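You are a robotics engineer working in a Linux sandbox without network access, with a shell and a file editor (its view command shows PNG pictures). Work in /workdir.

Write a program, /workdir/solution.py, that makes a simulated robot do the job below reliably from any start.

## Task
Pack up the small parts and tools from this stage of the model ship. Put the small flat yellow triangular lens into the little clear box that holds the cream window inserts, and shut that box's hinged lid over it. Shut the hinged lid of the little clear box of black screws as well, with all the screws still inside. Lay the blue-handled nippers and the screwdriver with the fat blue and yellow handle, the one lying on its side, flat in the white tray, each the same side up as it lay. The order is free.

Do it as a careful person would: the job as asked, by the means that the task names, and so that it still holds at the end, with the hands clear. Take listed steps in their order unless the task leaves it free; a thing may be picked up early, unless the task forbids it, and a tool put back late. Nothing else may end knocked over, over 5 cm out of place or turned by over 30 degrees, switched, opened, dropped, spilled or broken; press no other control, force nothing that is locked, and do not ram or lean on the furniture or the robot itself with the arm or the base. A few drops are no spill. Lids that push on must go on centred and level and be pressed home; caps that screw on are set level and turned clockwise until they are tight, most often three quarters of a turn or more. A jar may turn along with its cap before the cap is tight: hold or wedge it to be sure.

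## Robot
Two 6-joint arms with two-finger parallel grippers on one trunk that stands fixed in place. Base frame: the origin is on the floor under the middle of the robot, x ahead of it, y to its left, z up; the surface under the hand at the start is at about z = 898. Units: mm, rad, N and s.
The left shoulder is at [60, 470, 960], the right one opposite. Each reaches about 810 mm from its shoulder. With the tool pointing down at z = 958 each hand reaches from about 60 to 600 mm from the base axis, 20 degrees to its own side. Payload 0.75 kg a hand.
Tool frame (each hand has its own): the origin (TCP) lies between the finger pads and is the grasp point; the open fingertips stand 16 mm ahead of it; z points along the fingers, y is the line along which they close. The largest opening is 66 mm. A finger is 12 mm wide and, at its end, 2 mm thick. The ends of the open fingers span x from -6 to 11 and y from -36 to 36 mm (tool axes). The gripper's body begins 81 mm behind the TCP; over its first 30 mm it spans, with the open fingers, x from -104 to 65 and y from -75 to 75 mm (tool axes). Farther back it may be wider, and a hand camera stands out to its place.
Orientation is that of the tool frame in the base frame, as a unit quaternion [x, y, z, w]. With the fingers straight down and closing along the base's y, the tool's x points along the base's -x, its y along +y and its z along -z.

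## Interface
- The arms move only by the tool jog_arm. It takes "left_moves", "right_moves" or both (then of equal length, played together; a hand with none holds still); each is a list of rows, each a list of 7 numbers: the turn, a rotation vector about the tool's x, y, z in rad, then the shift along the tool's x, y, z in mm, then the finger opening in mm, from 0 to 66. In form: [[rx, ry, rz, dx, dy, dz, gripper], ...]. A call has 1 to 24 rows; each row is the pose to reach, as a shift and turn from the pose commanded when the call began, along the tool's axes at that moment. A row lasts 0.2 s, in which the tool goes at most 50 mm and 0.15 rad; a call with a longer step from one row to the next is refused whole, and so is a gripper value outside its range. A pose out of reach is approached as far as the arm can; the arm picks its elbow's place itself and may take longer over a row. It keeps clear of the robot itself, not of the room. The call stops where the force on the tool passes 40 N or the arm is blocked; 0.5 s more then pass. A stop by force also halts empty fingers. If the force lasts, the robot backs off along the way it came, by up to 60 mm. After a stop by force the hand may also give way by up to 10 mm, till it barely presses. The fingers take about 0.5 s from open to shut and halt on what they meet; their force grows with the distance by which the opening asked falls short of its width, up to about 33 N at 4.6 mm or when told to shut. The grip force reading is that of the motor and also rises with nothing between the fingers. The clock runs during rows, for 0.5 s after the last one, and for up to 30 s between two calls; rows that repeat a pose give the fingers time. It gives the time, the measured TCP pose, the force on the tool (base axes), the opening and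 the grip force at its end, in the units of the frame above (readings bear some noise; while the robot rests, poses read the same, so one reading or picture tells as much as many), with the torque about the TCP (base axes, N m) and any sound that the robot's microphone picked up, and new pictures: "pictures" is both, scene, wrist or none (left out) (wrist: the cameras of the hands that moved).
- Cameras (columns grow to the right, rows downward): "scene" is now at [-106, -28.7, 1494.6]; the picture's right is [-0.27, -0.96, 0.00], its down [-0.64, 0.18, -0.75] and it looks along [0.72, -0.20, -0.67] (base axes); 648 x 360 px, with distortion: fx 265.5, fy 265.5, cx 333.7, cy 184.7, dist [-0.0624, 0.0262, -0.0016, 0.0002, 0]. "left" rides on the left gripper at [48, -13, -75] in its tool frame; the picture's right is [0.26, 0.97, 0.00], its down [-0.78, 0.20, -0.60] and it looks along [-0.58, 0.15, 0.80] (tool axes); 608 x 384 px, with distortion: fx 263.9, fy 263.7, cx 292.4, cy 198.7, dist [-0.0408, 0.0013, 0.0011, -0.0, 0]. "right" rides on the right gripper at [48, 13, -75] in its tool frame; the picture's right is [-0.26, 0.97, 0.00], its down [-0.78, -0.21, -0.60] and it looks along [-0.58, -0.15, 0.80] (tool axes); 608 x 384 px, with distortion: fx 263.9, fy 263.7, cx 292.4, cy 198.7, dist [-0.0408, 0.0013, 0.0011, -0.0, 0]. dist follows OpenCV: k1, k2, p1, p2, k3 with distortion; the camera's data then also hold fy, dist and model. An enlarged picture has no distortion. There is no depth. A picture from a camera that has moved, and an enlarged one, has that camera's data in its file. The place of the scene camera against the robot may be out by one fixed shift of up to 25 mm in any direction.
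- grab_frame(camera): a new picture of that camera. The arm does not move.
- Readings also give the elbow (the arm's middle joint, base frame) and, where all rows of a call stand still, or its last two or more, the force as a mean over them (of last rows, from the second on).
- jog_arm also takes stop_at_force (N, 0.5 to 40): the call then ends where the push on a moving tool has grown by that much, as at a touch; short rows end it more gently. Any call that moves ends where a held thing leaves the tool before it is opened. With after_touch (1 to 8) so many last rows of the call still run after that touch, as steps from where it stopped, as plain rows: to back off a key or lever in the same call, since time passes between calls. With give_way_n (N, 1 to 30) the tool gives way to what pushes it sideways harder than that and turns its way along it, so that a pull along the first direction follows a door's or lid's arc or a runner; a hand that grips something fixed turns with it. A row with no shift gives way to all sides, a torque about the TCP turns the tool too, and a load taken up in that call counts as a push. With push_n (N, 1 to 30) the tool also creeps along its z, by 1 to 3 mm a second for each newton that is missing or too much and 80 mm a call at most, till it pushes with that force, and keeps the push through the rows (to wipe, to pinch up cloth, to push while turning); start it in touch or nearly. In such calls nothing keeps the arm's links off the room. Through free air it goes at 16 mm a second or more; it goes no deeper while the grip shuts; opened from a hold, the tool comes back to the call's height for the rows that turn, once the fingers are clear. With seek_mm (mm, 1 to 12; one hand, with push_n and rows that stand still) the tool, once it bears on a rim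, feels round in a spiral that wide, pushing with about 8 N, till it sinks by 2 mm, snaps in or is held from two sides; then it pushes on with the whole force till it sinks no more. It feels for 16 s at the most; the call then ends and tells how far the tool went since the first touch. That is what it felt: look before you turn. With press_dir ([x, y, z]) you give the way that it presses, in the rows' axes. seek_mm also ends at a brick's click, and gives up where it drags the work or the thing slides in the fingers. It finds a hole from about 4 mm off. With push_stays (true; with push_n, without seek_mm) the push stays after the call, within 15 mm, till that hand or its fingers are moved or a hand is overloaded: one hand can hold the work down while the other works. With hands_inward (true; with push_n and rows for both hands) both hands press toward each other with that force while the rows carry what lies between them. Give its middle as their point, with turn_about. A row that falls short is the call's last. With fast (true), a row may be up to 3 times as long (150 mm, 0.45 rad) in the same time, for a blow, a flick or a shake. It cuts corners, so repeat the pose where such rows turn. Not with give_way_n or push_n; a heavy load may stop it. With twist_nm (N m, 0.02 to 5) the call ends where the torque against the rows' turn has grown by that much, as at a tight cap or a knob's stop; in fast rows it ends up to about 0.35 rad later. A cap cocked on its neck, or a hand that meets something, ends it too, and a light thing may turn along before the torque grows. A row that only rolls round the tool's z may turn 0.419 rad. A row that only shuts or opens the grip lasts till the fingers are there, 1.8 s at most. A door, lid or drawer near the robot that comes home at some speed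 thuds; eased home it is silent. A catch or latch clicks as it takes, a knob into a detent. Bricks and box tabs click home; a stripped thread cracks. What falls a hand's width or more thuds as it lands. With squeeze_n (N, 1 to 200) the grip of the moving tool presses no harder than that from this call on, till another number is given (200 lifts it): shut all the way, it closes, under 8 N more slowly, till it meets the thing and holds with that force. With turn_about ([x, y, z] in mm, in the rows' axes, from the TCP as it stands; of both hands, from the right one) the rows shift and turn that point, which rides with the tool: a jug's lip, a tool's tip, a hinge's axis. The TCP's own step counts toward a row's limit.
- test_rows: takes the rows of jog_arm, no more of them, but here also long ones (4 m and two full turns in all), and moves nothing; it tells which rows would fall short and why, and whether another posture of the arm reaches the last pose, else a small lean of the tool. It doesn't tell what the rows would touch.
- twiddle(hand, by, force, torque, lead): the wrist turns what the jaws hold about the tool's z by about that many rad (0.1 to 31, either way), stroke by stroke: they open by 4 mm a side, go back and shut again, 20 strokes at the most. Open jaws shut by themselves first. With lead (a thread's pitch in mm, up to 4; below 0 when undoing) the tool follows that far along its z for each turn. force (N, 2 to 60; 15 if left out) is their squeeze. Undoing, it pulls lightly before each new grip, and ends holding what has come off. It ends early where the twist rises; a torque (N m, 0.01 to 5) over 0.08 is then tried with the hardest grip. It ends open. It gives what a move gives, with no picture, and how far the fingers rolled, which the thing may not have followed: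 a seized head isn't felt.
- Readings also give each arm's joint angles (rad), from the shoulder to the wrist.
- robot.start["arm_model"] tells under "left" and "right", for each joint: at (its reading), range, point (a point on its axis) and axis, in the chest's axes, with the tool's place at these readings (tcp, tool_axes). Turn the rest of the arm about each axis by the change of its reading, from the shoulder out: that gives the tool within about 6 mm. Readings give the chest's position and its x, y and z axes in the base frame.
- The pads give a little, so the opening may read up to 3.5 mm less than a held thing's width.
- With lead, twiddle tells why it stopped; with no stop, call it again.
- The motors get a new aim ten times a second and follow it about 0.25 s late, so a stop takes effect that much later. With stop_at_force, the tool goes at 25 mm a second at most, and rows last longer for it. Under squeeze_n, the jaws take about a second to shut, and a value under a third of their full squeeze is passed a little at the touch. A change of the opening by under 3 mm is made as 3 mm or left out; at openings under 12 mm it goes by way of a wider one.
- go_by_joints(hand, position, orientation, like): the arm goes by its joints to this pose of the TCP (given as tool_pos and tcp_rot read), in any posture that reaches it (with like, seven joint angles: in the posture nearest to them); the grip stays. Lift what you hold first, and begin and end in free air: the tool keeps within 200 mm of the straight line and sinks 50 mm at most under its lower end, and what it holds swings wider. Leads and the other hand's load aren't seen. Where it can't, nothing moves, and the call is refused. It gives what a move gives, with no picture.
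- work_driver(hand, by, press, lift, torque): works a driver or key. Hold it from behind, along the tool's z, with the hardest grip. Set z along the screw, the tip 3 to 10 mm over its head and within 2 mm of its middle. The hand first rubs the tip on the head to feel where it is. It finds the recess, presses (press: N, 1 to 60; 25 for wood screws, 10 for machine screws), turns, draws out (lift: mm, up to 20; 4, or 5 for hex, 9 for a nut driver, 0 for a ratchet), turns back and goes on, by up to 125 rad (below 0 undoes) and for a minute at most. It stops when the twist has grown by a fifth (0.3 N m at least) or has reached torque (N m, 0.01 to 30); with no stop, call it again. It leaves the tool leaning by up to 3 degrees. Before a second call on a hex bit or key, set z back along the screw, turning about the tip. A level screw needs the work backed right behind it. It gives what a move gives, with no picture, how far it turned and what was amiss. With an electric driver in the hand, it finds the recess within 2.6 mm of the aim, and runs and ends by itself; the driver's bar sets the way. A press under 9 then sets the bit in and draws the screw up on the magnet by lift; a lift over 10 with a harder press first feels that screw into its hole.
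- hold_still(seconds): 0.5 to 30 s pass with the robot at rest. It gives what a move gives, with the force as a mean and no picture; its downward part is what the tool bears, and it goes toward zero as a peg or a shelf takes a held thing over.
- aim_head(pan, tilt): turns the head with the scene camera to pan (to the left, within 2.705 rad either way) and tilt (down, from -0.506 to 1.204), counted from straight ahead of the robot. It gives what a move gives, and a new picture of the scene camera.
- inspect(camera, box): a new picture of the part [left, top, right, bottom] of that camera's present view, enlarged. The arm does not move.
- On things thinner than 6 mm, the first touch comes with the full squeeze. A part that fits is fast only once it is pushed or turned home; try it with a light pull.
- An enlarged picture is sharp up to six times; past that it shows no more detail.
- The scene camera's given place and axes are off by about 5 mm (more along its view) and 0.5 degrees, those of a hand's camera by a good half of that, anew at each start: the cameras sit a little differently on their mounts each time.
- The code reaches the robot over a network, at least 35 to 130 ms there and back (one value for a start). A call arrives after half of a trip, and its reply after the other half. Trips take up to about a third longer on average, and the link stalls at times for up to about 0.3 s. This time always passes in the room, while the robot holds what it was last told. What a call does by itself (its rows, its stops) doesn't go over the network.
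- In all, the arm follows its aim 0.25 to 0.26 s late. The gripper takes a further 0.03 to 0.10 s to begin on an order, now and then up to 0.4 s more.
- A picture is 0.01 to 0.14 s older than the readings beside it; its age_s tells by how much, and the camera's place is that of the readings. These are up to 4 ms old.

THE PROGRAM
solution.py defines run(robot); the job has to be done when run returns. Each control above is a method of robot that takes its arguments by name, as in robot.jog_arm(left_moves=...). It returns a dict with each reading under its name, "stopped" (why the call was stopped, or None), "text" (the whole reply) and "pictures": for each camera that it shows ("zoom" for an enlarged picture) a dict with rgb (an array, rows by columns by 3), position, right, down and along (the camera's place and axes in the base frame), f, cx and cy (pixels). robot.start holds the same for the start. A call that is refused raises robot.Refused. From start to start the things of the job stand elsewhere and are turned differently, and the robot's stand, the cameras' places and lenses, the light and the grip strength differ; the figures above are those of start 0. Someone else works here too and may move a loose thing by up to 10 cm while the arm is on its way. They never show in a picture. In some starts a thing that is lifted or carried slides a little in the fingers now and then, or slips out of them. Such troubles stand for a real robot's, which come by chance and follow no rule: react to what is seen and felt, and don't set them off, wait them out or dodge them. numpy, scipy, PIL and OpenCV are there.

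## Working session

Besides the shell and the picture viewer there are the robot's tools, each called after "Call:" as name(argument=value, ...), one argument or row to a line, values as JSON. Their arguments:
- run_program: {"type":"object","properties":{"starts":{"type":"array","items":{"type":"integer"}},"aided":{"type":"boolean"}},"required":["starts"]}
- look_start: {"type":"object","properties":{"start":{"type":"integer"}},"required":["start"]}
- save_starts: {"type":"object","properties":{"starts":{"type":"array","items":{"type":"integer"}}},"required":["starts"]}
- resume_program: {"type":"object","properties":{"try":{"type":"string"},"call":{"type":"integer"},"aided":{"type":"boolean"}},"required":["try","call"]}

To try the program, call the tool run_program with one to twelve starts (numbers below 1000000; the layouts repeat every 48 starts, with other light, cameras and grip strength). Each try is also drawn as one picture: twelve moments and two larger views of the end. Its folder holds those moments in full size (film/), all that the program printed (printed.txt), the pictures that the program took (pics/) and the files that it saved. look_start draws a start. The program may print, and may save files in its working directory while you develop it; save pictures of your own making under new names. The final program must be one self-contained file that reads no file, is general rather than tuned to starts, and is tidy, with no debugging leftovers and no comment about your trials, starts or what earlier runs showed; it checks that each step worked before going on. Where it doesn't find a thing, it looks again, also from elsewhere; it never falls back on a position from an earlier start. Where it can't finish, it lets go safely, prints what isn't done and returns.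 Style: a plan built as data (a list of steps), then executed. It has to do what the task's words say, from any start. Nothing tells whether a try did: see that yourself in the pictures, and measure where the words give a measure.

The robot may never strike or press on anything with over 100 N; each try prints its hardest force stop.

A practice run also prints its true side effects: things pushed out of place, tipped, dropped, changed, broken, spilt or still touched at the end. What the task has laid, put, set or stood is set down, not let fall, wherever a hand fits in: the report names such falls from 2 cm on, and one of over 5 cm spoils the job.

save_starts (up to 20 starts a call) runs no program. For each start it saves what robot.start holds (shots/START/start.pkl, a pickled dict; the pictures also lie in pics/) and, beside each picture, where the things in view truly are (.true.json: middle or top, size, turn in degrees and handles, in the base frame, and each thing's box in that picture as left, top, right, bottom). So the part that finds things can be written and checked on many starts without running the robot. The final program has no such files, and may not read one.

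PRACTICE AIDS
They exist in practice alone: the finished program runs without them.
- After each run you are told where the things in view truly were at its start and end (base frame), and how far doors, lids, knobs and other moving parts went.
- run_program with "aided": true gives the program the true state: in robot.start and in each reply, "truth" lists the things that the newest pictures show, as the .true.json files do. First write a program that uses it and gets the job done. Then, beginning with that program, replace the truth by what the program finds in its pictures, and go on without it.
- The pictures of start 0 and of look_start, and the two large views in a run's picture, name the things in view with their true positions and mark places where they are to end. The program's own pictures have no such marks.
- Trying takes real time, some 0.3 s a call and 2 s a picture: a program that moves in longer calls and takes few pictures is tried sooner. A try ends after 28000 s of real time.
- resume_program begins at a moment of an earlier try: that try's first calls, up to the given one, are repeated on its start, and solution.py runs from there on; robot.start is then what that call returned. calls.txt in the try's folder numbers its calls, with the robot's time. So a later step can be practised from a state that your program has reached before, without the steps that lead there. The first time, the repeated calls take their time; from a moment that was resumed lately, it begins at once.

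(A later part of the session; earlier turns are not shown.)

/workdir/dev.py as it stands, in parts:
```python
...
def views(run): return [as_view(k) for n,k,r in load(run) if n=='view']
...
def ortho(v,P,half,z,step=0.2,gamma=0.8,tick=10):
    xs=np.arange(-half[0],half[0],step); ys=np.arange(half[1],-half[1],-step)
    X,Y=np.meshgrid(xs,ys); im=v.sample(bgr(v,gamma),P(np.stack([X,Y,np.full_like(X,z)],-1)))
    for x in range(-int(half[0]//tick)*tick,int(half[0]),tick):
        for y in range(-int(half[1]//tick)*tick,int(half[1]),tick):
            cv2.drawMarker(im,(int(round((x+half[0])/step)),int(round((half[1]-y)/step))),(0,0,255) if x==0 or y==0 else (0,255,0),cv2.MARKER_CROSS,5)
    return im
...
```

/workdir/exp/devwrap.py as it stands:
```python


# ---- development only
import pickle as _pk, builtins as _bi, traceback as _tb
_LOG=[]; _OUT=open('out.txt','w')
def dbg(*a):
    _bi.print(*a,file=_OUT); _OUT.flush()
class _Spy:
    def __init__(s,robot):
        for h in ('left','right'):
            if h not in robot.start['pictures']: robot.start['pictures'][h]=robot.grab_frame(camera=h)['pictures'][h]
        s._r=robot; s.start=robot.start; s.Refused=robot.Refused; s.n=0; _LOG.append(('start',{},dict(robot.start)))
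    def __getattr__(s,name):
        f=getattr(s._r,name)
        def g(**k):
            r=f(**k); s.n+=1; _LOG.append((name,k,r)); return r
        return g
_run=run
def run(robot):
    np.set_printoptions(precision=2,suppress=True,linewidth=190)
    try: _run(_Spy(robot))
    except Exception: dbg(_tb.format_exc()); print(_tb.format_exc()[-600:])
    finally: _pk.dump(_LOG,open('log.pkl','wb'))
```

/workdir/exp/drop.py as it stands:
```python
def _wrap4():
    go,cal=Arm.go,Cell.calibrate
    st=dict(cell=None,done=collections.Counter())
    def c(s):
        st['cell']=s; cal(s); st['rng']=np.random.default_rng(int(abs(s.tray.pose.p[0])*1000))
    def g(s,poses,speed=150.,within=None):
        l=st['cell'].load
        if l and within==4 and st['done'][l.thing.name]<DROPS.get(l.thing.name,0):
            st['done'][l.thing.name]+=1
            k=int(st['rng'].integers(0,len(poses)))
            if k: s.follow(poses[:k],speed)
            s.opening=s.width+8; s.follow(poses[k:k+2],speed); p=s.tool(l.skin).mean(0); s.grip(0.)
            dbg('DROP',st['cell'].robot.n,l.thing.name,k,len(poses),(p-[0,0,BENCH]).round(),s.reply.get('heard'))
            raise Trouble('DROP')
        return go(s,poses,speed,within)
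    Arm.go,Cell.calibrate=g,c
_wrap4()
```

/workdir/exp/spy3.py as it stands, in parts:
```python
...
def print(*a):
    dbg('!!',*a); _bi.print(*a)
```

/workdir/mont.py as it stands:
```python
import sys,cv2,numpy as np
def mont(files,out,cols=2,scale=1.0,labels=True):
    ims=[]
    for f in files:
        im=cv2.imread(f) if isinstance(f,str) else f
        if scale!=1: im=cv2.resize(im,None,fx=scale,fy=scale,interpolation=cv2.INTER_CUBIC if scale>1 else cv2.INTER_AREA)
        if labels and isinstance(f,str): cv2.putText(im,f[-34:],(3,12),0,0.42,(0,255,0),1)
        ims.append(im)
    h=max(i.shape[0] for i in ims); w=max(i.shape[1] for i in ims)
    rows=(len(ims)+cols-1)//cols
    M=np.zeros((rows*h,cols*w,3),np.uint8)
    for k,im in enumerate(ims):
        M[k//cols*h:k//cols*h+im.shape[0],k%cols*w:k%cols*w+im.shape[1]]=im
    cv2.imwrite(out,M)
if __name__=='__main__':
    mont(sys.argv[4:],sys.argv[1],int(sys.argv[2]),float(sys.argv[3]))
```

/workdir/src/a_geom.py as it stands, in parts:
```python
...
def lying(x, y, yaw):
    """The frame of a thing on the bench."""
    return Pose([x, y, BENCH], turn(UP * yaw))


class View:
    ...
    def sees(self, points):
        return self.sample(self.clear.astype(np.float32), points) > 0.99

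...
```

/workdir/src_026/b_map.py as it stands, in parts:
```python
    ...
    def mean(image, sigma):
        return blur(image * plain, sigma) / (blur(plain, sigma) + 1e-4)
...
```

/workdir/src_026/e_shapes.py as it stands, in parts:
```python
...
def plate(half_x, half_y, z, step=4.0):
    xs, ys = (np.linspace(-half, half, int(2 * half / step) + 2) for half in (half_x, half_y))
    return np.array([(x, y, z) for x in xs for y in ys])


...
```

View /workdir/v/a.png

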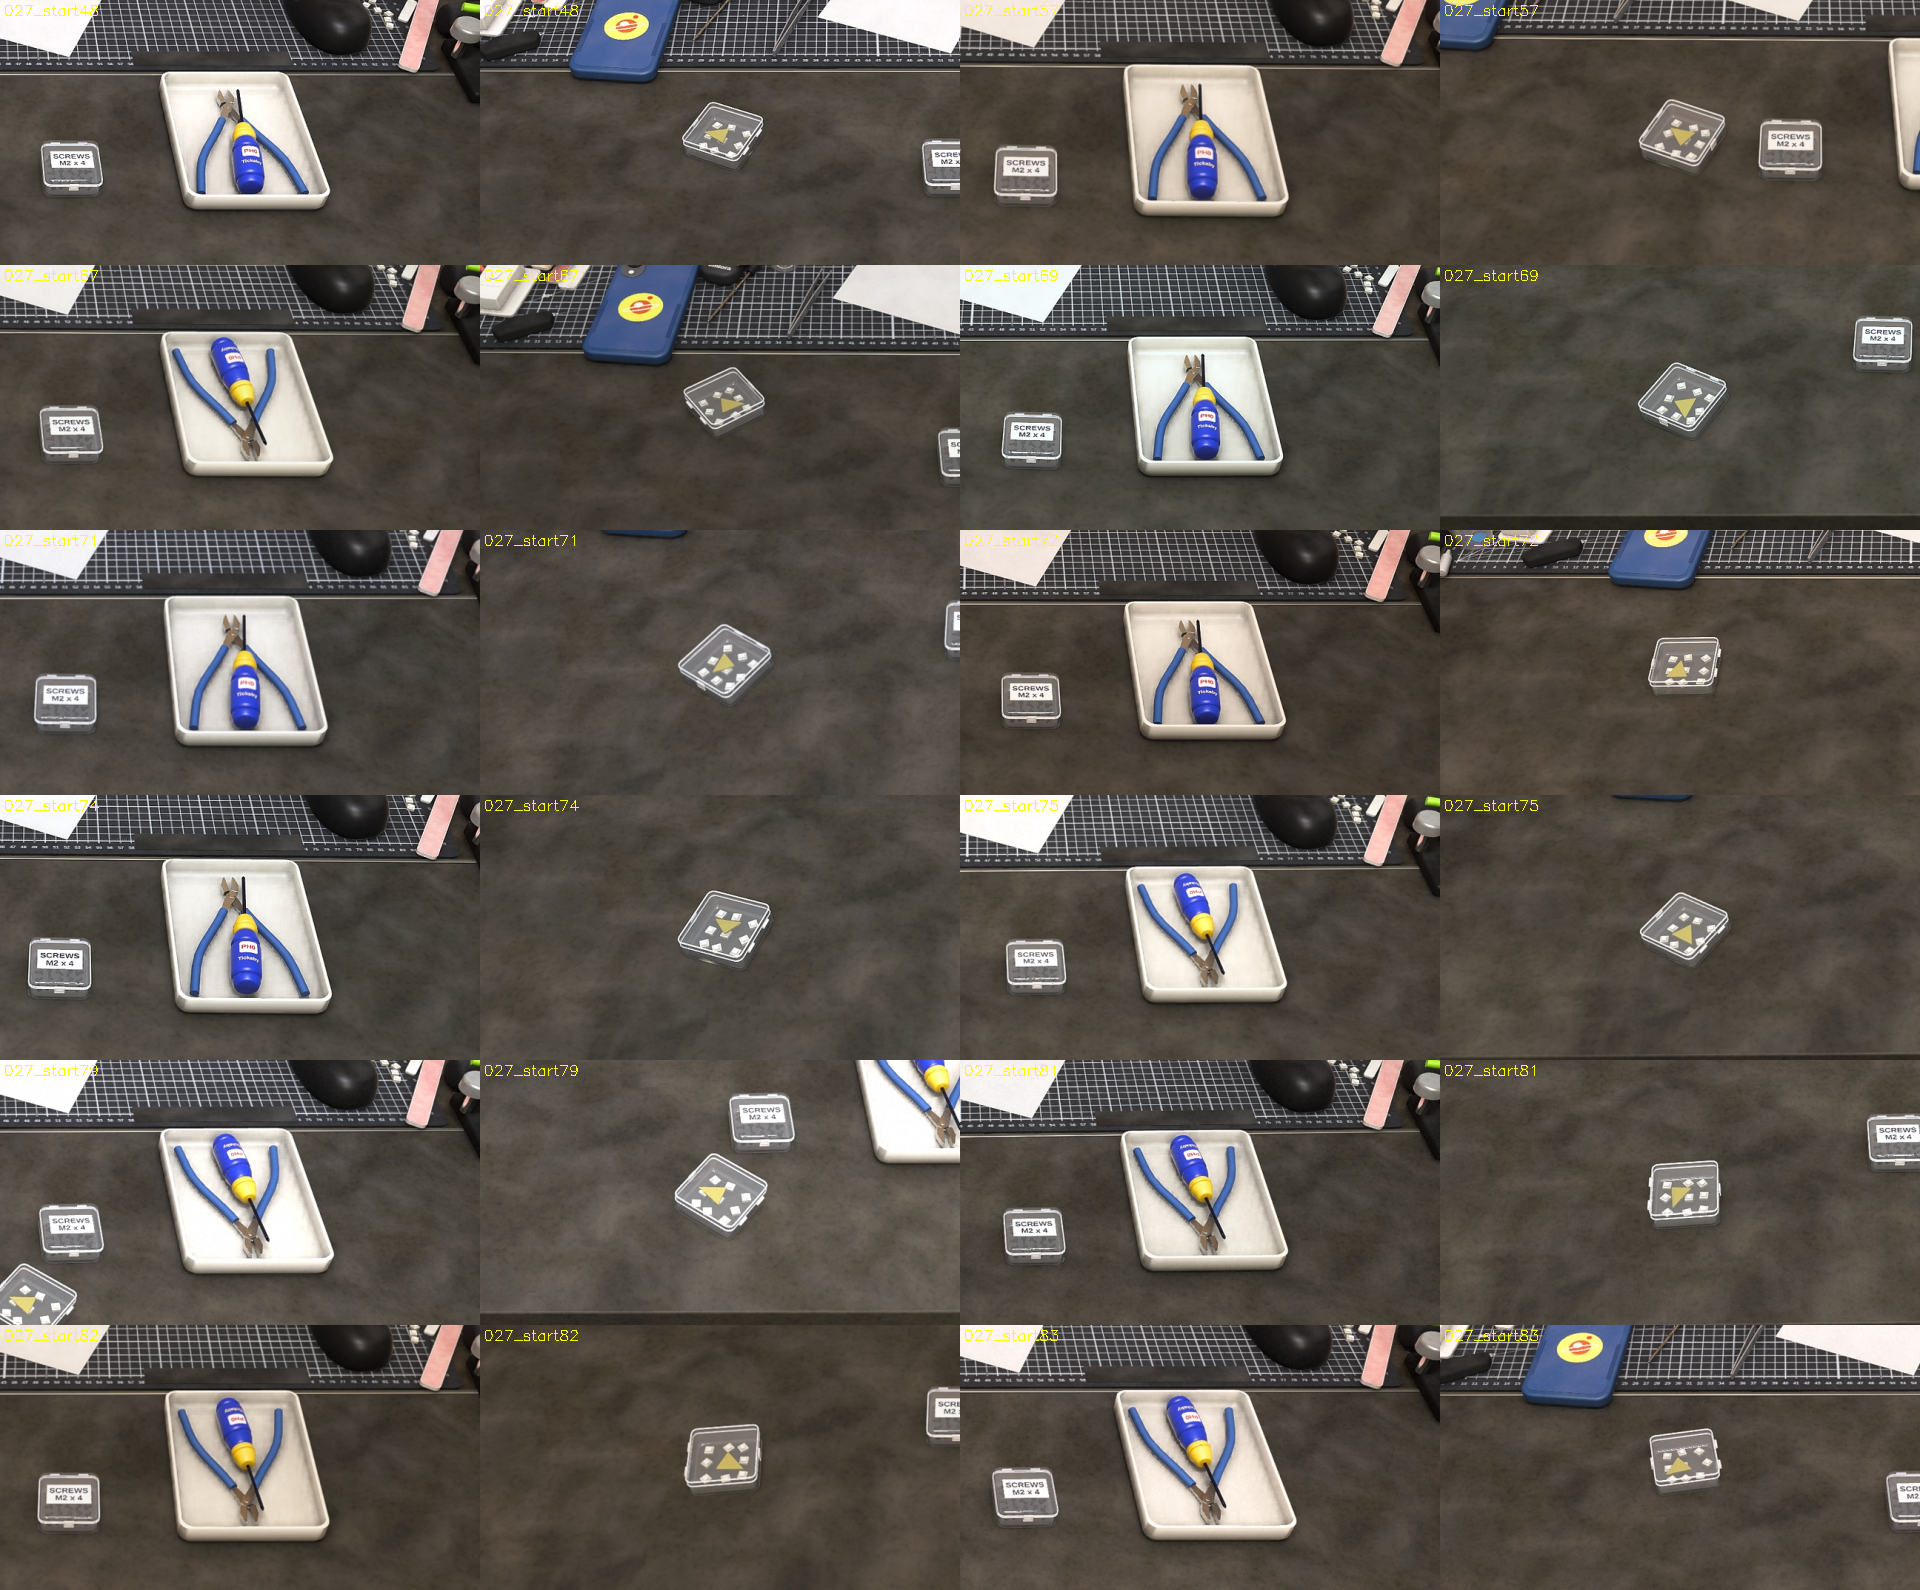

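```bash
cd /workdir; ls runs/027_start74/film | tail -5; tail -12 runs/027_start74/out.txt; python3 - <<'E'
import cv2,glob
f=sorted(glob.glob('runs/027_start74/film/*'))
for x in f[-3:]: print(x,cv2.imread(x).shape)
E
```

```text
07_203s.png
08_242s.png
09_284s.png
10_351s.png
11_405s.png
 glance ewdriver 20 0.93 [315.9 -73.9   0. ] -17 d [-0.2  0. ] 0.0   
 held 235 0.92 w 22.6 d [-0.6  0.1  0. ] [ 0.  -0.4  0.2] droop 0
 held 238 0.90 w 22.6 d [-0.7  0.   0.1] [-0.  -0.5  0.2] droop 1
 glance nippers 20 0.93 [ 466.8 -167.9    3.5] 180 d [-0.4 -0.2] -0.3   
 held 241 0.91 w 22.6 d [-0.7  0.  -0. ] [-0.  -0.4  0. ] droop 0
 glance nippers 20 0.81 [ 467.1 -167.8    3.5] 180 d [0.3 0.2] 0.0   
 touch [0.4 0.1 0.2]
release 243 [ 419.3 -170.6    3.7] low 3.7
 find low lens 25 0.62 [336.6 215.4   7. ] 83 d [0.1 0.1] 0.1   
 find low lens None 0.00 [336.6 215.4   7. ] 83 d [0. 0.] 0.0   
 find ewdriver 25 0.90 [ 421.1 -171.6    3.5] -8 d [ 1.8 -1.3] -0.5   
== survey 261 missing []
runs/027_start74/film/09_284s.png (400, 640, 3)
runs/027_start74/film/10_351s.png (400, 640, 3)
runs/027_start74/film/11_405s.png (400, 640, 3)
```

View /workdir/runs/027_start74/film.png

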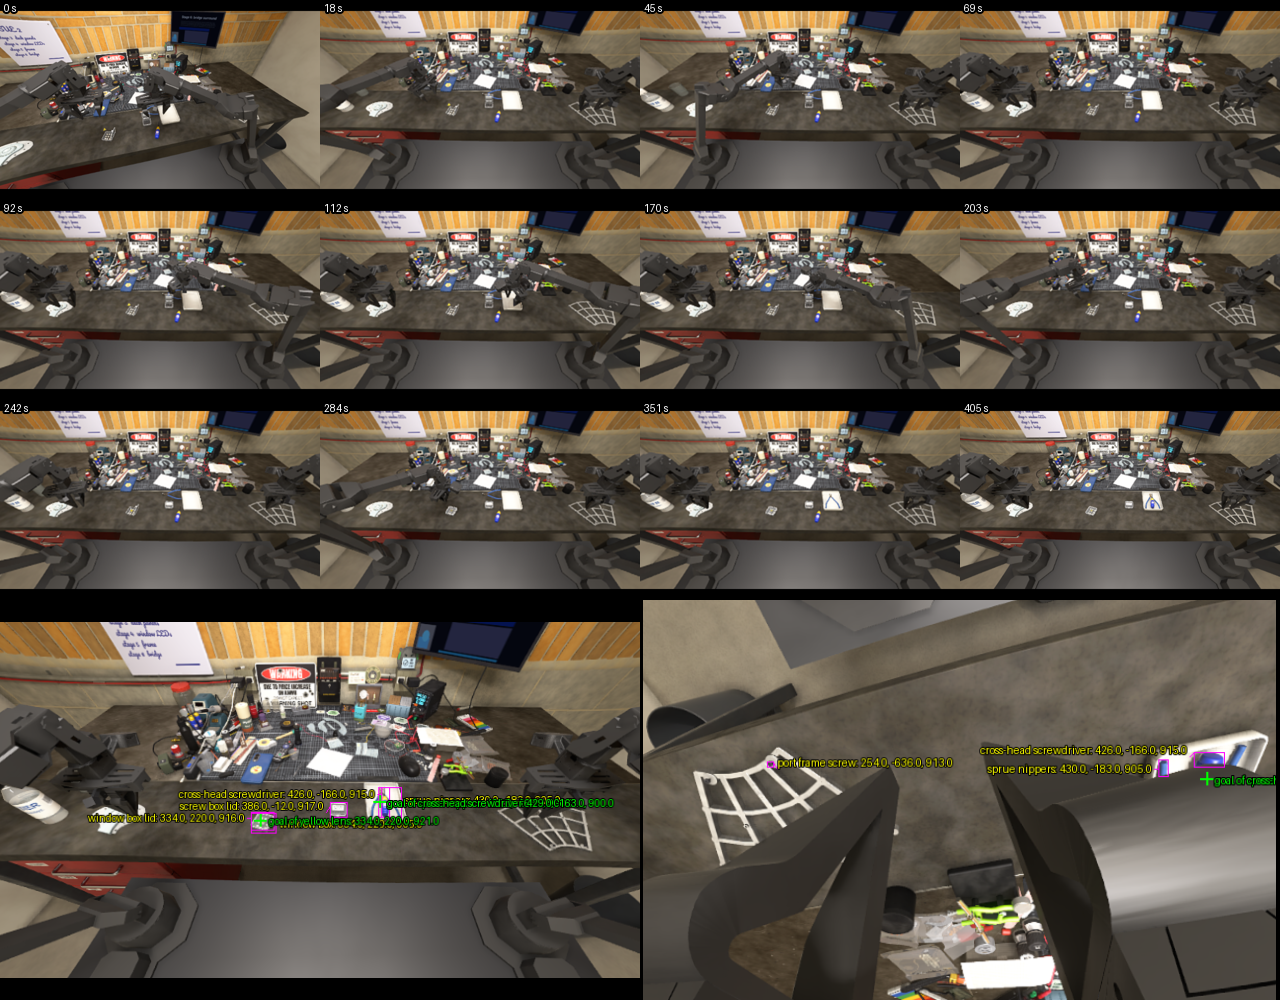

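```bash
cd /workdir; cat > t42.py <<'E'
from dev import *
run=sys.argv[1]; V=[v for v in views(run) if v.tag[0]=='z' and int(v.tag[1:])>=int(sys.argv[2])]
p=np.array(eval(sys.argv[3])); ims=[]
for v in V:
    if v.sees(lying(*p,0)(plate(60,30,10))).mean()>0.8:
        im=ortho(v,lying(*p,np.pi/2*-1),(65,90),14,0.3,tick=200); cv2.putText(im,v.tag,(5,20),0,0.7,(0,0,255),2); ims.append(im)
cv2.imwrite('v/a.png',np.hstack(ims[:4]))
E
python3 t42.py 027_start74 244 "(424,-168)"; tail -20 runs/027_start74/calls.txt | cut -c1-120
```

```text
242 388.9 s jog_arm
243 390.0 s jog_arm
244 391.4 s jog_arm
245 393.0 s jog_arm
246 394.2 s jog_arm
247 398.9 s jog_arm
248 401.7 s jog_arm
249 402.6 s go_by_joints
250 402.7 s inspect
251 402.9 s inspect
252 404.1 s inspect
253 404.2 s inspect
254 404.3 s inspect
255 404.5 s inspect
256 404.6 s inspect
257 404.7 s inspect
258 404.9 s inspect
259 405.0 s inspect
260 405.1 s inspect
261 405.2 s inspect
```

View /workdir/v/a.png

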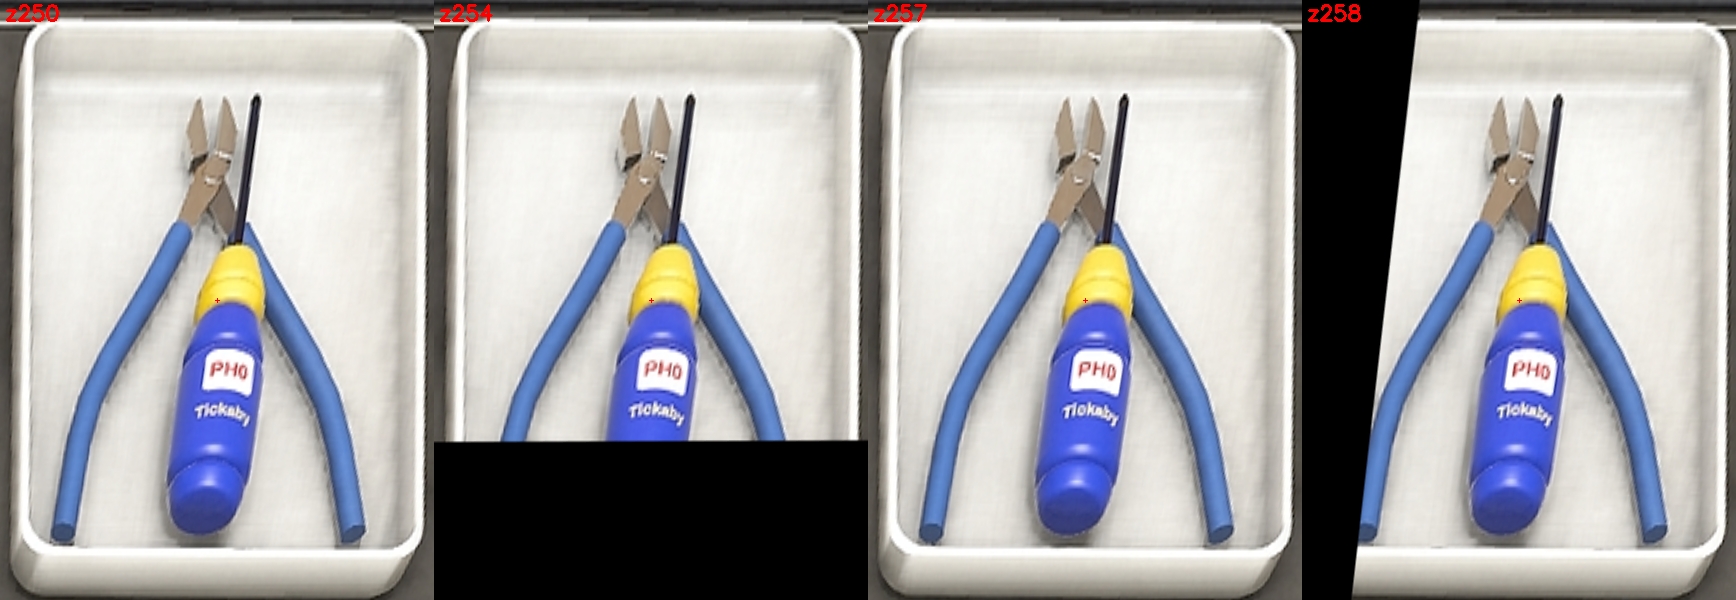

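```bash
cd /workdir; cp -r src src_027; cat build_drop.sh; ls exp; sh build_drop.sh "{'yellow lens':1,'nippers':1,'screwdriver':1}"
```

```text
cd /workdir; (cat src/*.py exp/setup.py exp/spy2.py exp/spy3.py; echo "DROPS=$1"; cat exp/drop.py exp/devwrap.py) > solution.py; python3 -c "import solution" && rm -f out.txt
base.py
base2.py
cam.py
devwrap.py
drop.py
drop2.py
e1.py
e2.py
e3.py
e4.py
e5.py
e6.py
e7.py
kin.py
pick.py
setup.py
spy2.py
spy3.py
```

Call:
run_program(
  starts=[97,100,103,106,107,109,110,112],
)

```text
start 97: the program ran to its end; ended at 546 s after 309 calls; force stops 0; side effects: none; picture: runs/028_start97/film.png
truly, at the start (base frame, mm): yellow lens middle [381.0, 66.0, 898.0], turned 81.0 degrees; window box middle [364.0, -34.0, 905.0], turned -90.0 degrees; window box lid middle [402.0, -34.0, 939.0], turned to 105.0 degrees (shut 0.0, open 150.0); screw box lid middle [427.0, -110.0, 938.0], turned to 105.0 degrees (shut 0.0, open 178.0); sprue nippers middle [478.0, -36.0, 901.0], turned -111.0 degrees; parts tray top [430.0, -260.0, 900.0], turned 0.0 degrees; cross-head screwdriver middle [321.0, -170.0, 910.0], turned -17.0 degrees; small screw middle [373.0, -126.0, 903.0], turned 139.0 degrees; small screw middle [382.0, -126.0, 903.0], turned -31.0 degrees; small screw middle [374.0, -119.0, 903.0], turned -78.0 degrees; window insert middle [350.0, -21.0, 903.0], turned 78.0 degrees; small screw middle [381.0, -118.0, 903.0], turned 148.0 degrees; small screw middle [373.0, -110.0, 903.0], turned 164.0 degrees; small screw middle [390.0, -127.0, 903.0], turned -60.0 degrees; window insert middle [363.0, -19.0, 903.0], turned 13.0 degrees; small screw middle [382.0, -110.0, 903.0], turned 130.0 degrees
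truly, at the end (base frame, mm): yellow lens middle [356.0, -32.0, 905.0], turned 142.0 degrees; window box middle [360.0, -35.0, 905.0], turned -91.0 degrees; window box lid middle [360.0, -35.0, 916.0], turned to -0.0 degrees (shut 0.0, open 150.0); screw box lid middle [388.0, -111.0, 917.0], turned to -0.0 degrees (shut 0.0, open 178.0); sprue nippers middle [429.0, -279.0, 905.0], turned -179.0 degrees; parts tray top [430.0, -260.0, 900.0], turned 0.0 degrees; cross-head screwdriver middle [424.0, -265.0, 915.0], turned 81.0 degrees; bridge deck middle [348.0, 613.0, 907.0], turned -90.0 degrees; parts tray middle [430.0, -260.0, 907.0], turned 0.0 degrees; nipper handle middle [419.0, -234.0, 905.0], turned to -0.0 degrees (shut 0.0, open 16.0); port frame screw middle [254.0, -736.0, 913.0], turned to 0.0 degrees (shut 0.0, open 3240.0); white charging plug middle [527.0, 469.0, 900.0], turned 180.0 degrees; pipette middle [543.0, 408.0, 905.0], turned 8.0 degrees; model holder stand middle [560.0, -542.0, 930.0], turned -90.0 degrees; small screw middle [371.0, -126.0, 903.0], turned 139.0 degrees; small screw middle [380.0, -127.0, 903.0], turned -30.0 degrees
truly, parts that move: window box lid turns from 0 (shut) to 150 (open) degrees: 105 at the start, -0 to 105 on the way, -0 at the end; screw box lid turns from 0 (shut) to 178 (open) degrees: 105 at the start, -0 to 105 on the way, -0 at the end; work light key slides from 0 (shut) to 1 (open) mm: -0 at the start, -0 to -0 on the way, -0 at the end; lamp remote key slides from 0 (shut) to 1 (open) mm: -0 at the start, -0 to -0 on the way, -0 at the end; nipper handle turns from 0 (shut) to 16 (open) degrees: -0 at the start, -0 to 0.2 on the way, -0 at the end; tweezers leg turns from 0 (shut) to 5 (open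) degrees: -0 at the start, -0 to -0 on the way, -0 at the end; port frame screw turns from 0 (shut) to 3240 (open) degrees: 0 at the start, 0 to 0 on the way, 0 at the end
put the lens in the box of inserts: DROP
lay the nippers in the tray: DROP
keep the screwdriver the same side up: DROP

start 100: the program ran to its end; ended at 552 s after 384 calls; force stops 0; side effects: none; picture: runs/028_start100/film.png
truly, at the start (base frame, mm): yellow lens middle [356.0, 53.0, 898.0], turned -56.0 degrees; window box middle [381.0, 213.0, 905.0], turned -75.0 degrees; window box lid middle [418.0, 223.0, 939.0], turned to 105.0 degrees (shut 0.0, open 150.0); screw box lid middle [427.0, -10.0, 938.0], turned to 105.0 degrees (shut 0.0, open 178.0); sprue nippers middle [479.0, 98.0, 901.0], turned 70.0 degrees; parts tray top [430.0, -160.0, 900.0], turned 0.0 degrees; cross-head screwdriver middle [321.0, -70.0, 910.0], turned -17.0 degrees; window insert middle [364.0, 222.0, 903.0], turned 93.0 degrees; window insert middle [376.0, 227.0, 903.0], turned 28.0 degrees; window insert middle [367.0, 208.0, 903.0], turned 100.0 degrees; window insert middle [391.0, 230.0, 903.0], turned 57.0 degrees; window insert middle [380.0, 212.0, 903.0], turned 14.0 degrees; window insert middle [372.0, 196.0, 903.0], turned 49.0 degrees; window insert middle [396.0, 215.0, 903.0], turned 64.0 degrees; window insert middle [383.0, 198.0, 903.0], turned 53.0 degrees; window insert middle [398.0, 203.0, 903.0], turned 99.0 degrees
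truly, at the end (base frame, mm): window box middle [379.0, 212.0, 905.0], turned -75.0 degrees; window box lid middle [379.0, 212.0, 916.0], turned to -0.0 degrees (shut 0.0, open 150.0); screw box lid middle [385.0, -12.0, 917.0], turned to -0.0 degrees (shut 0.0, open 178.0); sprue nippers middle [430.0, -140.0, 905.0], turned 0.0 degrees; parts tray top [430.0, -160.0, 900.0], turned 0.0 degrees; cross-head screwdriver middle [434.0, -156.0, 914.0], turned 174.0 degrees; port frame screw middle [254.0, -636.0, 913.0], turned to 0.0 degrees (shut 0.0, open 3240.0); metal ship frame middle [335.0, -680.0, 903.0], turned -90.0 degrees; starboard frame screw middle [254.0, -724.0, 913.0], turned to 0.0 degrees (shut 0.0, open 3240.0); bridge deck middle [348.0, 713.0, 907.0], turned -90.0 degrees; model holder stand middle [560.0, -442.0, 930.0], turned -90.0 degrees; nipper handle middle [440.0, -185.0, 905.0], turned to -0.0 degrees (shut 0.0, open 16.0); pipette middle [543.0, 508.0, 905.0], turned 8.0 degrees; cable clip middle [557.0, 405.0, 906.0], turned -62.0 degrees; white charging plug middle [526.0, 569.0, 900.0], turned 180.0 degrees; parts tray middle [430.0, -160.0, 907.0], turned 0.0 degrees
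truly, parts that move: window box lid turns from 0 (shut) to 150 (open) degrees: 105 at the start, -0 to 105 on the way, -0 at the end; screw box lid turns from 0 (shut) to 178 (open) degrees: 105 at the start, -0 to 105 on the way, -0 at the end; nipper handle turns from 0 (shut) to 16 (open) degrees: -0 at the start, -0 to -0 on the way, -0 at the end; tweezers leg turns from 0 (shut) to 5 (open) degrees: -0 at the start, -0 to -0 on the way, -0 at the end; port frame screw turns from 0 (shut) to 3240 (open) degrees: 0 at the start, 0 to 0 on the way, 0 at the end; starboard frame screw turns from 0 (shut) to 3240 (open) degrees: 0 at the start, 0 to 0 on the way, 0 at the end
put the lens in the box of inserts: DROP
lay the nippers in the tray: DROP
lay the nippers in the tray: the right hand was held up: stopped in row 4 (right hand): the held thing left the tool; the commanded pose is now the measured one
lay the screwdriver in the tray: DROP

start 103: the program ran to its end; ended at 522 s after 314 calls; force stops 0; side effects: none; picture: runs/028_start103/film.png
truly, at the start (base frame, mm): yellow lens middle [469.0, -57.0, 898.0], turned 101.0 degrees; window box middle [452.0, 150.0, 905.0], turned -42.0 degrees; window box lid middle [478.0, 178.0, 939.0], turned to 105.0 degrees (shut 0.0, open 150.0); screw box lid middle [477.0, -110.0, 938.0], turned to 105.0 degrees (shut 0.0, open 178.0); sprue nippers middle [560.0, -130.0, 902.0], turned -90.0 degrees; parts tray top [480.0, -260.0, 900.0], turned 0.0 degrees; cross-head screwdriver middle [371.0, -170.0, 910.0], turned -17.0 degrees; window insert middle [433.0, 148.0, 903.0], turned 126.0 degrees; screw box middle [440.0, -110.0, 905.0], turned -90.0 degrees; window insert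 middle [443.0, 138.0, 903.0], turned 132.0 degrees; window insert middle [440.0, 159.0, 903.0], turned 61.0 degrees; window insert middle [454.0, 131.0, 903.0], turned 81.0 degrees; window insert middle [451.0, 148.0, 903.0], turned 47.0 degrees; window insert middle [451.0, 170.0, 903.0], turned 90.0 degrees; window insert middle [462.0, 138.0, 903.0], turned 85.0 degrees; window insert middle [463.0, 160.0, 903.0], turned 96.0 degrees
truly, at the end (base frame, mm): yellow lens middle [441.0, 139.0, 905.0], turned -136.0 degrees; window box middle [450.0, 147.0, 905.0], turned -43.0 degrees; window box lid middle [450.0, 147.0, 916.0], turned to -0.0 degrees (shut 0.0, open 150.0); screw box lid middle [437.0, -111.0, 917.0], turned to -0.0 degrees (shut 0.0, open 178.0); sprue nippers middle [478.0, -280.0, 905.0], turned 179.0 degrees; parts tray top [479.0, -260.0, 900.0], turned 0.0 degrees; cross-head screwdriver middle [473.0, -263.0, 915.0], turned -8.0 degrees; bridge deck middle [398.0, 613.0, 907.0], turned -90.0 degrees; parts tray middle [479.0, -260.0, 907.0], turned 0.0 degrees; nipper handle middle [469.0, -235.0, 905.0], turned to -0.0 degrees (shut 0.0, open 16.0); window insert middle [450.0, 168.0, 903.0], turned 90.0 degrees; window insert middle [438.0, 157.0, 903.0], turned 61.0 degrees; window insert middle [431.0, 146.0, 903.0], turned 125.0 degrees; window insert middle [462.0, 157.0, 903.0], turned 96.0 degrees; window insert middle [449.0, 146.0, 903.0], turned 46.0 degrees; window insert middle [441.0, 136.0, 903.0], turned 132.0 degrees
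truly, parts that move: window box lid turns from 0 (shut) to 150 (open) degrees: 105 at the start, -0 to 105 on the way, -0 at the end; screw box lid turns from 0 (shut) to 178 (open) degrees: 105 at the start, -0 to 105 on the way, -0 at the end; nipper handle turns from 0 (shut) to 16 (open) degrees: -0 at the start, -0 to -0 on the way, -0 at the end; tweezers leg turns from 0 (shut) to 5 (open) degrees: -0 at the start, -0 to -0 on the way, -0 at the end; remote number 7 key slides from 0 (shut) to 1 (open) mm: -0 at the start, -0 to -0 on the way, -0 at the end
put the lens in the box of inserts: DROP
lay the nippers in the tray: DROP
lay the screwdriver in the tray: DROP

start 106: the program ran to its end; ended at 561 s after 355 calls; force stops 0; side effects: none; picture: runs/028_start106/film.png
truly, at the start (base frame, mm): yellow lens middle [361.0, 32.0, 898.0], turned 148.0 degrees; window box middle [478.0, 84.0, 905.0], turned 23.0 degrees; window box lid middle [463.0, 120.0, 939.0], turned to 105.0 degrees (shut 0.0, open 150.0); screw box lid middle [477.0, -60.0, 938.0], turned to 105.0 degrees (shut 0.0, open 178.0); sprue nippers middle [560.0, -80.0, 902.0], turned -90.0 degrees; parts tray top [480.0, -210.0, 900.0], turned 0.0 degrees; cross-head screwdriver middle [371.0, -120.0, 910.0], turned -17.0 degrees; screw box middle [440.0, -60.0, 905.0], turned -90.0 degrees; parts tray middle [480.0, -210.0, 907.0], turned 0.0 degrees; window insert middle [459.0, 92.0, 903.0], turned 155.0 degrees; window insert middle [464.0, 77.0, 903.0], turned 126.0 degrees; window insert middle [474.0, 99.0, 903.0], turned 161.0 degrees; window insert middle [471.0, 66.0, 903.0], turned -170.0 degrees; window insert middle [479.0, 83.0, 903.0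], turned 111.0 degrees; window insert middle [486.0, 103.0, 903.0], turned -163.0 degrees; window insert middle [485.0, 71.0, 903.0], turned -163.0 degrees
truly, at the end (base frame, mm): yellow lens middle [472.0, 84.0, 905.0], turned 169.0 degrees; window box middle [479.0, 84.0, 905.0], turned 22.0 degrees; window box lid middle [479.0, 84.0, 916.0], turned to -0.0 degrees (shut 0.0, open 150.0); screw box lid middle [436.0, -61.0, 917.0], turned to -0.0 degrees (shut 0.0, open 178.0); sprue nippers middle [474.0, -234.0, 905.0], turned 179.0 degrees; parts tray top [475.0, -207.0, 900.0], turned 1.0 degrees; cross-head screwdriver middle [469.0, -216.0, 914.0], turned -7.0 degrees; bridge deck middle [398.0, 663.0, 907.0], turned -90.0 degrees; parts tray middle [475.0, -207.0, 907.0], turned 1.0 degrees; nipper handle middle [465.0, -188.0, 905.0], turned to -0.0 degrees (shut 0.0, open 16.0); metal ship frame middle [385.0, -730.0, 903.0], turned -90.0 degrees; model holder stand middle [610.0, -492.0, 930.0], turned -90.0 degrees; pipette middle [593.0, 458.0, 905.0], turned 8.0 degrees; white charging plug middle [576.0, 519.0, 900.0], turned 180.0 degrees
truly, parts that move: window box lid turns from 0 (shut) to 150 (open) degrees: 105 at the start, -0 to 105 on the way, -0 at the end; screw box lid turns from 0 (shut) to 178 (open) degrees: 105 at the start, -0 to 105 on the way, -0 at the end; nipper handle turns from 0 (shut) to 16 (open) degrees: -0 at the start, -0 to -0 on the way, -0 at the end; work light key slides from 0 (shut) to 1 (open) mm: -0 at the start, -0 to -0 on the way, -0 at the end; tweezers leg turns from 0 (shut) to 5 (open) degrees: -0 at the start, -0 to -0 on the way, -0 at the end; lamp remote key slides from 0 (shut) to 1 (open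) mm: -0 at the start, -0 to -0 on the way, -0 at the end
put the lens in the box of inserts: the yellow lens isn't where it was
put the lens in the box of inserts: DROP
lay the nippers in the tray: DROP
lay the screwdriver in the tray: DROP

start 107: the program ran to its end; ended at 1023 s after 629 calls; force stops 0; side effects: none; picture: runs/028_start107/film.png
truly, at the start (base frame, mm): yellow lens middle [303.0, 162.0, 898.0], turned 23.0 degrees; window box middle [442.0, -14.0, 905.0], turned 28.0 degrees; window box lid middle [424.0, 20.0, 939.0], turned to 105.0 degrees (shut 0.0, open 150.0); screw box lid middle [477.0, -110.0, 938.0], turned to 105.0 degrees (shut 0.0, open 178.0); sprue nippers middle [532.0, 27.0, 901.0], turned 82.0 degrees; parts tray top [480.0, -260.0, 900.0], turned 0.0 degrees; cross-head screwdriver middle [371.0, -170.0, 910.0], turned -17.0 degrees; parts tray middle [480.0, -260.0, 907.0], turned 0.0 degrees; window insert middle [423.0, -8.0, 903.0], turned 161.0 degrees; screw box middle [440.0, -110.0, 905.0], turned -90.0 degrees; window insert middle [436.0, 0.0, 903.0], turned 167.0 degrees; window insert middle [429.0, -22.0, 903.0], turned 132.0 degrees; window insert middle [448.0, 5.0, 903.0], turned -158.0 degrees; window insert middle [443.0, -15.0, 903.0], turned 117.0 degrees; window insert middle [437.0, -33.0, 903.0], turned -164.0 degrees; window insert middle [456.0, -8.0, 903.0], turned 156.0 degrees
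truly, at the end (base frame, mm): yellow lens middle [438.0, -23.0, 905.0], turned -38.0 degrees; window box middle [443.0, -16.0, 905.0], turned 29.0 degrees; window box lid middle [443.0, -16.0, 916.0], turned to -0.0 degrees (shut 0.0, open 150.0); screw box lid middle [438.0, -108.0, 917.0], turned to -0.0 degrees (shut 0.0, open 178.0); sprue nippers middle [481.0, -235.0, 905.0], turned 2.0 degrees; parts tray top [480.0, -260.0, 900.0], turned 0.0 degrees; cross-head screwdriver middle [486.0, -259.0, 915.0], turned -171.0 degrees; bridge deck middle [398.0, 613.0, 907.0], turned -90.0 degrees; nipper handle middle [492.0, -281.0, 905.0], turned to -0.0 degrees (shut 0.0, open 16.0); parts tray middle [480.0, -260.0, 907.0], turned 0.0 degrees; small screw middle [422.0, -124.0, 903.0], turned 140.0 degrees; small screw middle [431.0, -125.0, 903.0], turned -30.0 degrees; water bottle cap middle [400.0, 810.0, 1051.0], turned -90.0 degrees; small screw middle [430.0, -116.0, 903.0], turned 149.0 degrees; small screw middle [422.0, -108.0, 903.0], turned 165.0 degrees; small screw middle [444.0, -124.0, 903.0], turned -95.0 degrees
truly, parts that move: window box lid turns from 0 (shut) to 150 (open) degrees: 105 at the start, -0 to 105 on the way, -0 at the end; screw box lid turns from 0 (shut) to 178 (open) degrees: 105 at the start, -0 to 105 on the way, -0 at the end; work light key slides from 0 (shut) to 1 (open) mm: -0 at the start, -0 to -0 on the way, -0 at the end; lamp remote key slides from 0 (shut) to 1 (open) mm: -0 at the start, -0 to -0 on the way, -0 at the end; nipper handle turns from 0 (shut) to 16 (open) degrees: -0 at the start, -0 to -0 on the way, -0 at the end; tweezers leg turns from 0 (shut) to 5 (open) degrees: -0 at the start, -0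 to -0 on the way, -0 at the end
put the lens in the box of inserts: the yellow lens isn't where it was
put the lens in the box of inserts: DROP
lay the nippers in the tray: DROP
lay the screwdriver in the tray: DROP

start 109: the program ran to its end; ended at 542 s after 337 calls; force stops 0; side effects: none; picture: runs/028_start109/film.png
truly, at the start (base frame, mm): yellow lens middle [263.0, 87.0, 898.0], turned 57.0 degrees; window box middle [363.0, 226.0, 905.0], turned 142.0 degrees; window box lid middle [339.0, 196.0, 939.0], turned to 105.0 degrees (shut 0.0, open 150.0); screw box lid middle [427.0, -10.0, 938.0], turned to 105.0 degrees (shut 0.0, open 178.0); sprue nippers middle [510.0, -30.0, 902.0], turned -90.0 degrees; parts tray top [430.0, -160.0, 900.0], turned 0.0 degrees; cross-head screwdriver middle [321.0, -70.0, 910.0], turned -17.0 degrees; window insert middle [352.0, 237.0, 903.0], turned -91.0 degrees; window insert middle [360.0, 245.0, 903.0], turned -95.0 degrees; window insert middle [343.0, 224.0, 903.0], turned -44.0 degrees; window insert middle [364.0, 227.0, 903.0], turned -130.0 degrees; window insert middle [371.0, 238.0, 903.0], turned -44.0 degrees; window insert middle [352.0, 215.0, 903.0], turned -80.0 degrees; window insert middle [376.0, 218.0, 903.0], turned -115.0 degrees; window insert middle [382.0, 229.0, 903.0], turned -51.0 degrees; window insert middle [365.0, 206.0, 903.0], turned -86.0 degrees
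truly, at the end (base frame, mm): yellow lens middle [361.0, 227.0, 905.0], turned -134.0 degrees; window box middle [364.0, 229.0, 905.0], turned 142.0 degrees; window box lid middle [364.0, 229.0, 916.0], turned to -0.0 degrees (shut 0.0, open 150.0); screw box lid middle [380.0, -15.0, 917.0], turned to -0.0 degrees (shut 0.0, open 178.0); sprue nippers middle [430.0, -185.0, 905.0], turned -179.0 degrees; parts tray top [429.0, -165.0, 900.0], turned 1.0 degrees; cross-head screwdriver middle [428.0, -161.0, 915.0], turned -91.0 degrees; port frame screw middle [254.0, -636.0, 913.0], turned to 0.0 degrees (shut 0.0, open 3240.0); window insert middle [351.0, 241.0, 903.0], turned -90.0 degrees; window insert middle [360.0, 247.0, 903.0], turned -94.0 degrees; window insert middle [344.0, 226.0, 903.0], turned -44.0 degrees; window insert middle [372.0, 241.0, 903.0], turned -43.0 degrees; window insert middle [353.0, 218.0, 903.0], turned -79.0 degrees; window insert middle [383.0, 231.0, 903.0], turned -50.0 degrees; window insert middle [378.0, 219.0, 903.0], turned -115.0 degrees; window insert middle [366.0, 208.0, 903.0], turned -85.0 degrees
truly, parts that move: window box lid turns from 0 (shut) to 150 (open) degrees: 105 at the start, -0 to 105 on the way, -0 at the end; screw box lid turns from 0 (shut) to 178 (open) degrees: 105 at the start, -0 to 105 on the way, -0 at the end; tweezers leg turns from 0 (shut) to 5 (open) degrees: -0 at the start, -0 to -0 on the way, -0 at the end; nipper handle turns from 0 (shut) to 16 (open) degrees: -0 at the start, -0 to -0 on the way, -0 at the end; remote number 9 key slides from 0 (shut) to 1 (open) mm: -0 at the start, -0 to -0 on the way, -0 at the end; remote number 8 key slides from 0 (shut) to 1 (open)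 mm: -0 at the start, -0 to -0 on the way, -0 at the end; port frame screw turns from 0 (shut) to 3240 (open) degrees: 0 at the start, 0 to 0 on the way, 0 at the end
put the lens in the box of inserts: DROP
lay the nippers in the tray: DROP
lay the screwdriver in the tray: DROP

start 110: the program ran to its end; ended at 904 s after 538 calls; force stops 0; side effects: none; picture: runs/028_start110/film.png
truly, at the start (base frame, mm): yellow lens middle [258.0, 75.0, 898.0], turned 76.0 degrees; window box middle [446.0, 39.0, 905.0], turned -98.0 degrees; window box lid middle [484.0, 34.0, 939.0], turned to 105.0 degrees (shut 0.0, open 150.0); screw box lid middle [427.0, -110.0, 938.0], turned to 105.0 degrees (shut 0.0, open 178.0); sprue nippers middle [478.0, -37.0, 902.0], turned 2.0 degrees; parts tray top [430.0, -260.0, 900.0], turned 0.0 degrees; cross-head screwdriver middle [321.0, -170.0, 910.0], turned -17.0 degrees; small screw middle [382.0, -110.0, 903.0], turned 130.0 degrees; window insert middle [434.0, 54.0, 903.0], turned 70.0 degrees; window insert middle [431.0, 39.0, 903.0], turned 77.0 degrees; screw box middle [390.0, -110.0, 905.0], turned -90.0 degrees; window insert middle [431.0, 26.0, 903.0], turned 26.0 degrees; window insert middle [447.0, 54.0, 903.0], turned 6.0 degrees; window insert middle [444.0, 39.0, 903.0], turned -9.0 degrees; window insert middle [442.0, 24.0, 903.0], turned 30.0 degrees; window insert middle [462.0, 51.0, 903.0], turned 35.0 degrees
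truly, at the end (base frame, mm): yellow lens middle [437.0, 43.0, 904.0], turned 131.0 degrees; window box middle [444.0, 39.0, 905.0], turned -97.0 degrees; window box lid middle [444.0, 39.0, 916.0], turned to -0.0 degrees (shut 0.0, open 150.0); screw box lid middle [414.0, -82.0, 917.0], turned to -0.0 degrees (shut 0.0, open 178.0); sprue nippers middle [430.0, -238.0, 905.0], turned -1.0 degrees; parts tray top [432.0, -258.0, 900.0], turned 0.0 degrees; cross-head screwdriver middle [434.0, -261.0, 914.0], turned -174.0 degrees; bridge deck middle [348.0, 613.0, 907.0], turned -90.0 degrees; nipper handle middle [439.0, -284.0, 905.0], turned to -0.0 degrees (shut 0.0, open 16.0); parts tray middle [432.0, -258.0, 907.0], turned 0.0 degrees; port frame screw middle [254.0, -736.0, 913.0], turned to 0.0 degrees (shut 0.0, open 3240.0); white charging plug middle [527.0, 469.0, 900.0], turned 180.0 degrees; pipette middle [543.0, 408.0, 905.0], turned 8.0 degrees; model holder stand middle [560.0, -542.0, 930.0], turned -90.0 degrees; mixing cup middle [581.0, 390.0, 920.0], turned -50.0 degrees; cable clip middle [557.0, 305.0, 906.0], turned -62.0 degrees
truly, parts that move: window box lid turns from 0 (shut) to 150 (open) degrees: 105 at the start, -0 to 105 on the way, -0 at the end; screw box lid turns from 0 (shut) to 178 (open) degrees: 105 at the start, -0 to 105 on the way, -0 at the end; nipper handle turns from 0 (shut) to 16 (open) degrees: -0 at the start, -0 to -0 on the way, -0 at the end; work light key slides from 0 (shut) to 1 (open) mm: -0 at the start, -0 to -0 on the way, -0 at the end; lamp remote key slides from 0 (shut) to 1 (open) mm: -0 at the start, -0 to -0 on the way, -0 at the end; tweezers leg turns from 0 (shut) to 5 (open) degrees: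 -0 at the start, -0 to -0 on the way, -0 at the end; port frame screw turns from 0 (shut) to 3240 (open) degrees: 0 at the start, 0 to 0 on the way, 0 at the end
put the lens in the box of inserts: DROP
lay the nippers in the tray: DROP
lay the screwdriver in the tray: DROP

start 112: the program ran to its end; ended at 515 s after 373 calls; force stops 0; side effects: none; picture: runs/028_start112/film.png
truly, at the start (base frame, mm): yellow lens middle [256.0, 111.0, 898.0], turned 174.0 degrees; window box middle [318.0, 122.0, 905.0], turned -88.0 degrees; window box lid middle [356.0, 123.0, 939.0], turned to 105.0 degrees (shut 0.0, open 150.0); screw box lid middle [427.0, -10.0, 938.0], turned to 105.0 degrees (shut 0.0, open 178.0); sprue nippers middle [510.0, -30.0, 902.0], turned -90.0 degrees; parts tray top [430.0, -160.0, 900.0], turned 0.0 degrees; cross-head screwdriver middle [321.0, -70.0, 910.0], turned -17.0 degrees; window insert middle [316.0, 137.0, 903.0], turned 15.0 degrees; window insert middle [303.0, 135.0, 903.0], turned 80.0 degrees; window insert middle [332.0, 137.0, 903.0], turned 45.0 degrees; window insert middle [304.0, 120.0, 903.0], turned 87.0 degrees; window insert middle [316.0, 121.0, 903.0], turned 1.0 degrees; window insert middle [333.0, 121.0, 903.0], turned 51.0 degrees; window insert middle [306.0, 107.0, 903.0], turned 36.0 degrees; window insert middle [317.0, 107.0, 903.0], turned 40.0 degrees; window insert middle [333.0, 108.0, 903.0], turned 86.0 degrees
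truly, at the end (base frame, mm): yellow lens middle [304.0, 115.0, 905.0], turned -7.0 degrees; window box middle [315.0, 123.0, 905.0], turned -88.0 degrees; window box lid middle [316.0, 123.0, 916.0], turned to -0.0 degrees (shut 0.0, open 150.0); screw box lid middle [386.0, -10.0, 917.0], turned to -0.0 degrees (shut 0.0, open 178.0); sprue nippers middle [433.0, -177.0, 905.0], turned -178.0 degrees; parts tray top [432.0, -156.0, 900.0], turned 1.0 degrees; cross-head screwdriver middle [428.0, -160.0, 915.0], turned -24.0 degrees; port frame screw middle [254.0, -636.0, 913.0], turned to 0.0 degrees (shut 0.0, open 3240.0); metal ship frame middle [335.0, -680.0, 903.0], turned -90.0 degrees; window insert middle [301.0, 135.0, 903.0], turned 80.0 degrees; window insert middle [314.0, 138.0, 903.0], turned 16.0 degrees; window insert middle [330.0, 137.0, 903.0], turned 45.0 degrees; bridge deck middle [348.0, 713.0, 907.0], turned -90.0 degrees; window insert middle [314.0, 122.0, 903.0], turned 1.0 degrees; model holder stand middle [560.0, -442.0, 930.0], turned -90.0 degrees; window insert middle [331.0, 121.0, 903.0], turned 51.0 degrees
truly, parts that move: window box lid turns from 0 (shut) to 150 (open) degrees: 105 at the start, -0 to 105 on the way, -0 at the end; screw box lid turns from 0 (shut) to 178 (open) degrees: 105 at the start, -0 to 105 on the way, -0 at the end; nipper handle turns from 0 (shut) to 16 (open) degrees: -0 at the start, -0 to -0 on the way, -0 at the end; tweezers leg turns from 0 (shut) to 5 (open) degrees: -0 at the start, -0 to -0 on the way, -0 at the end; port frame screw turns from 0 (shut) to 3240 (open) degrees: 0 at the start, 0 to 0 on the way, 0 at the end
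put the lens in the box of inserts: DROP
lay the nippers in the tray: DROP
lay the screwdriver in the tray: DROP
```

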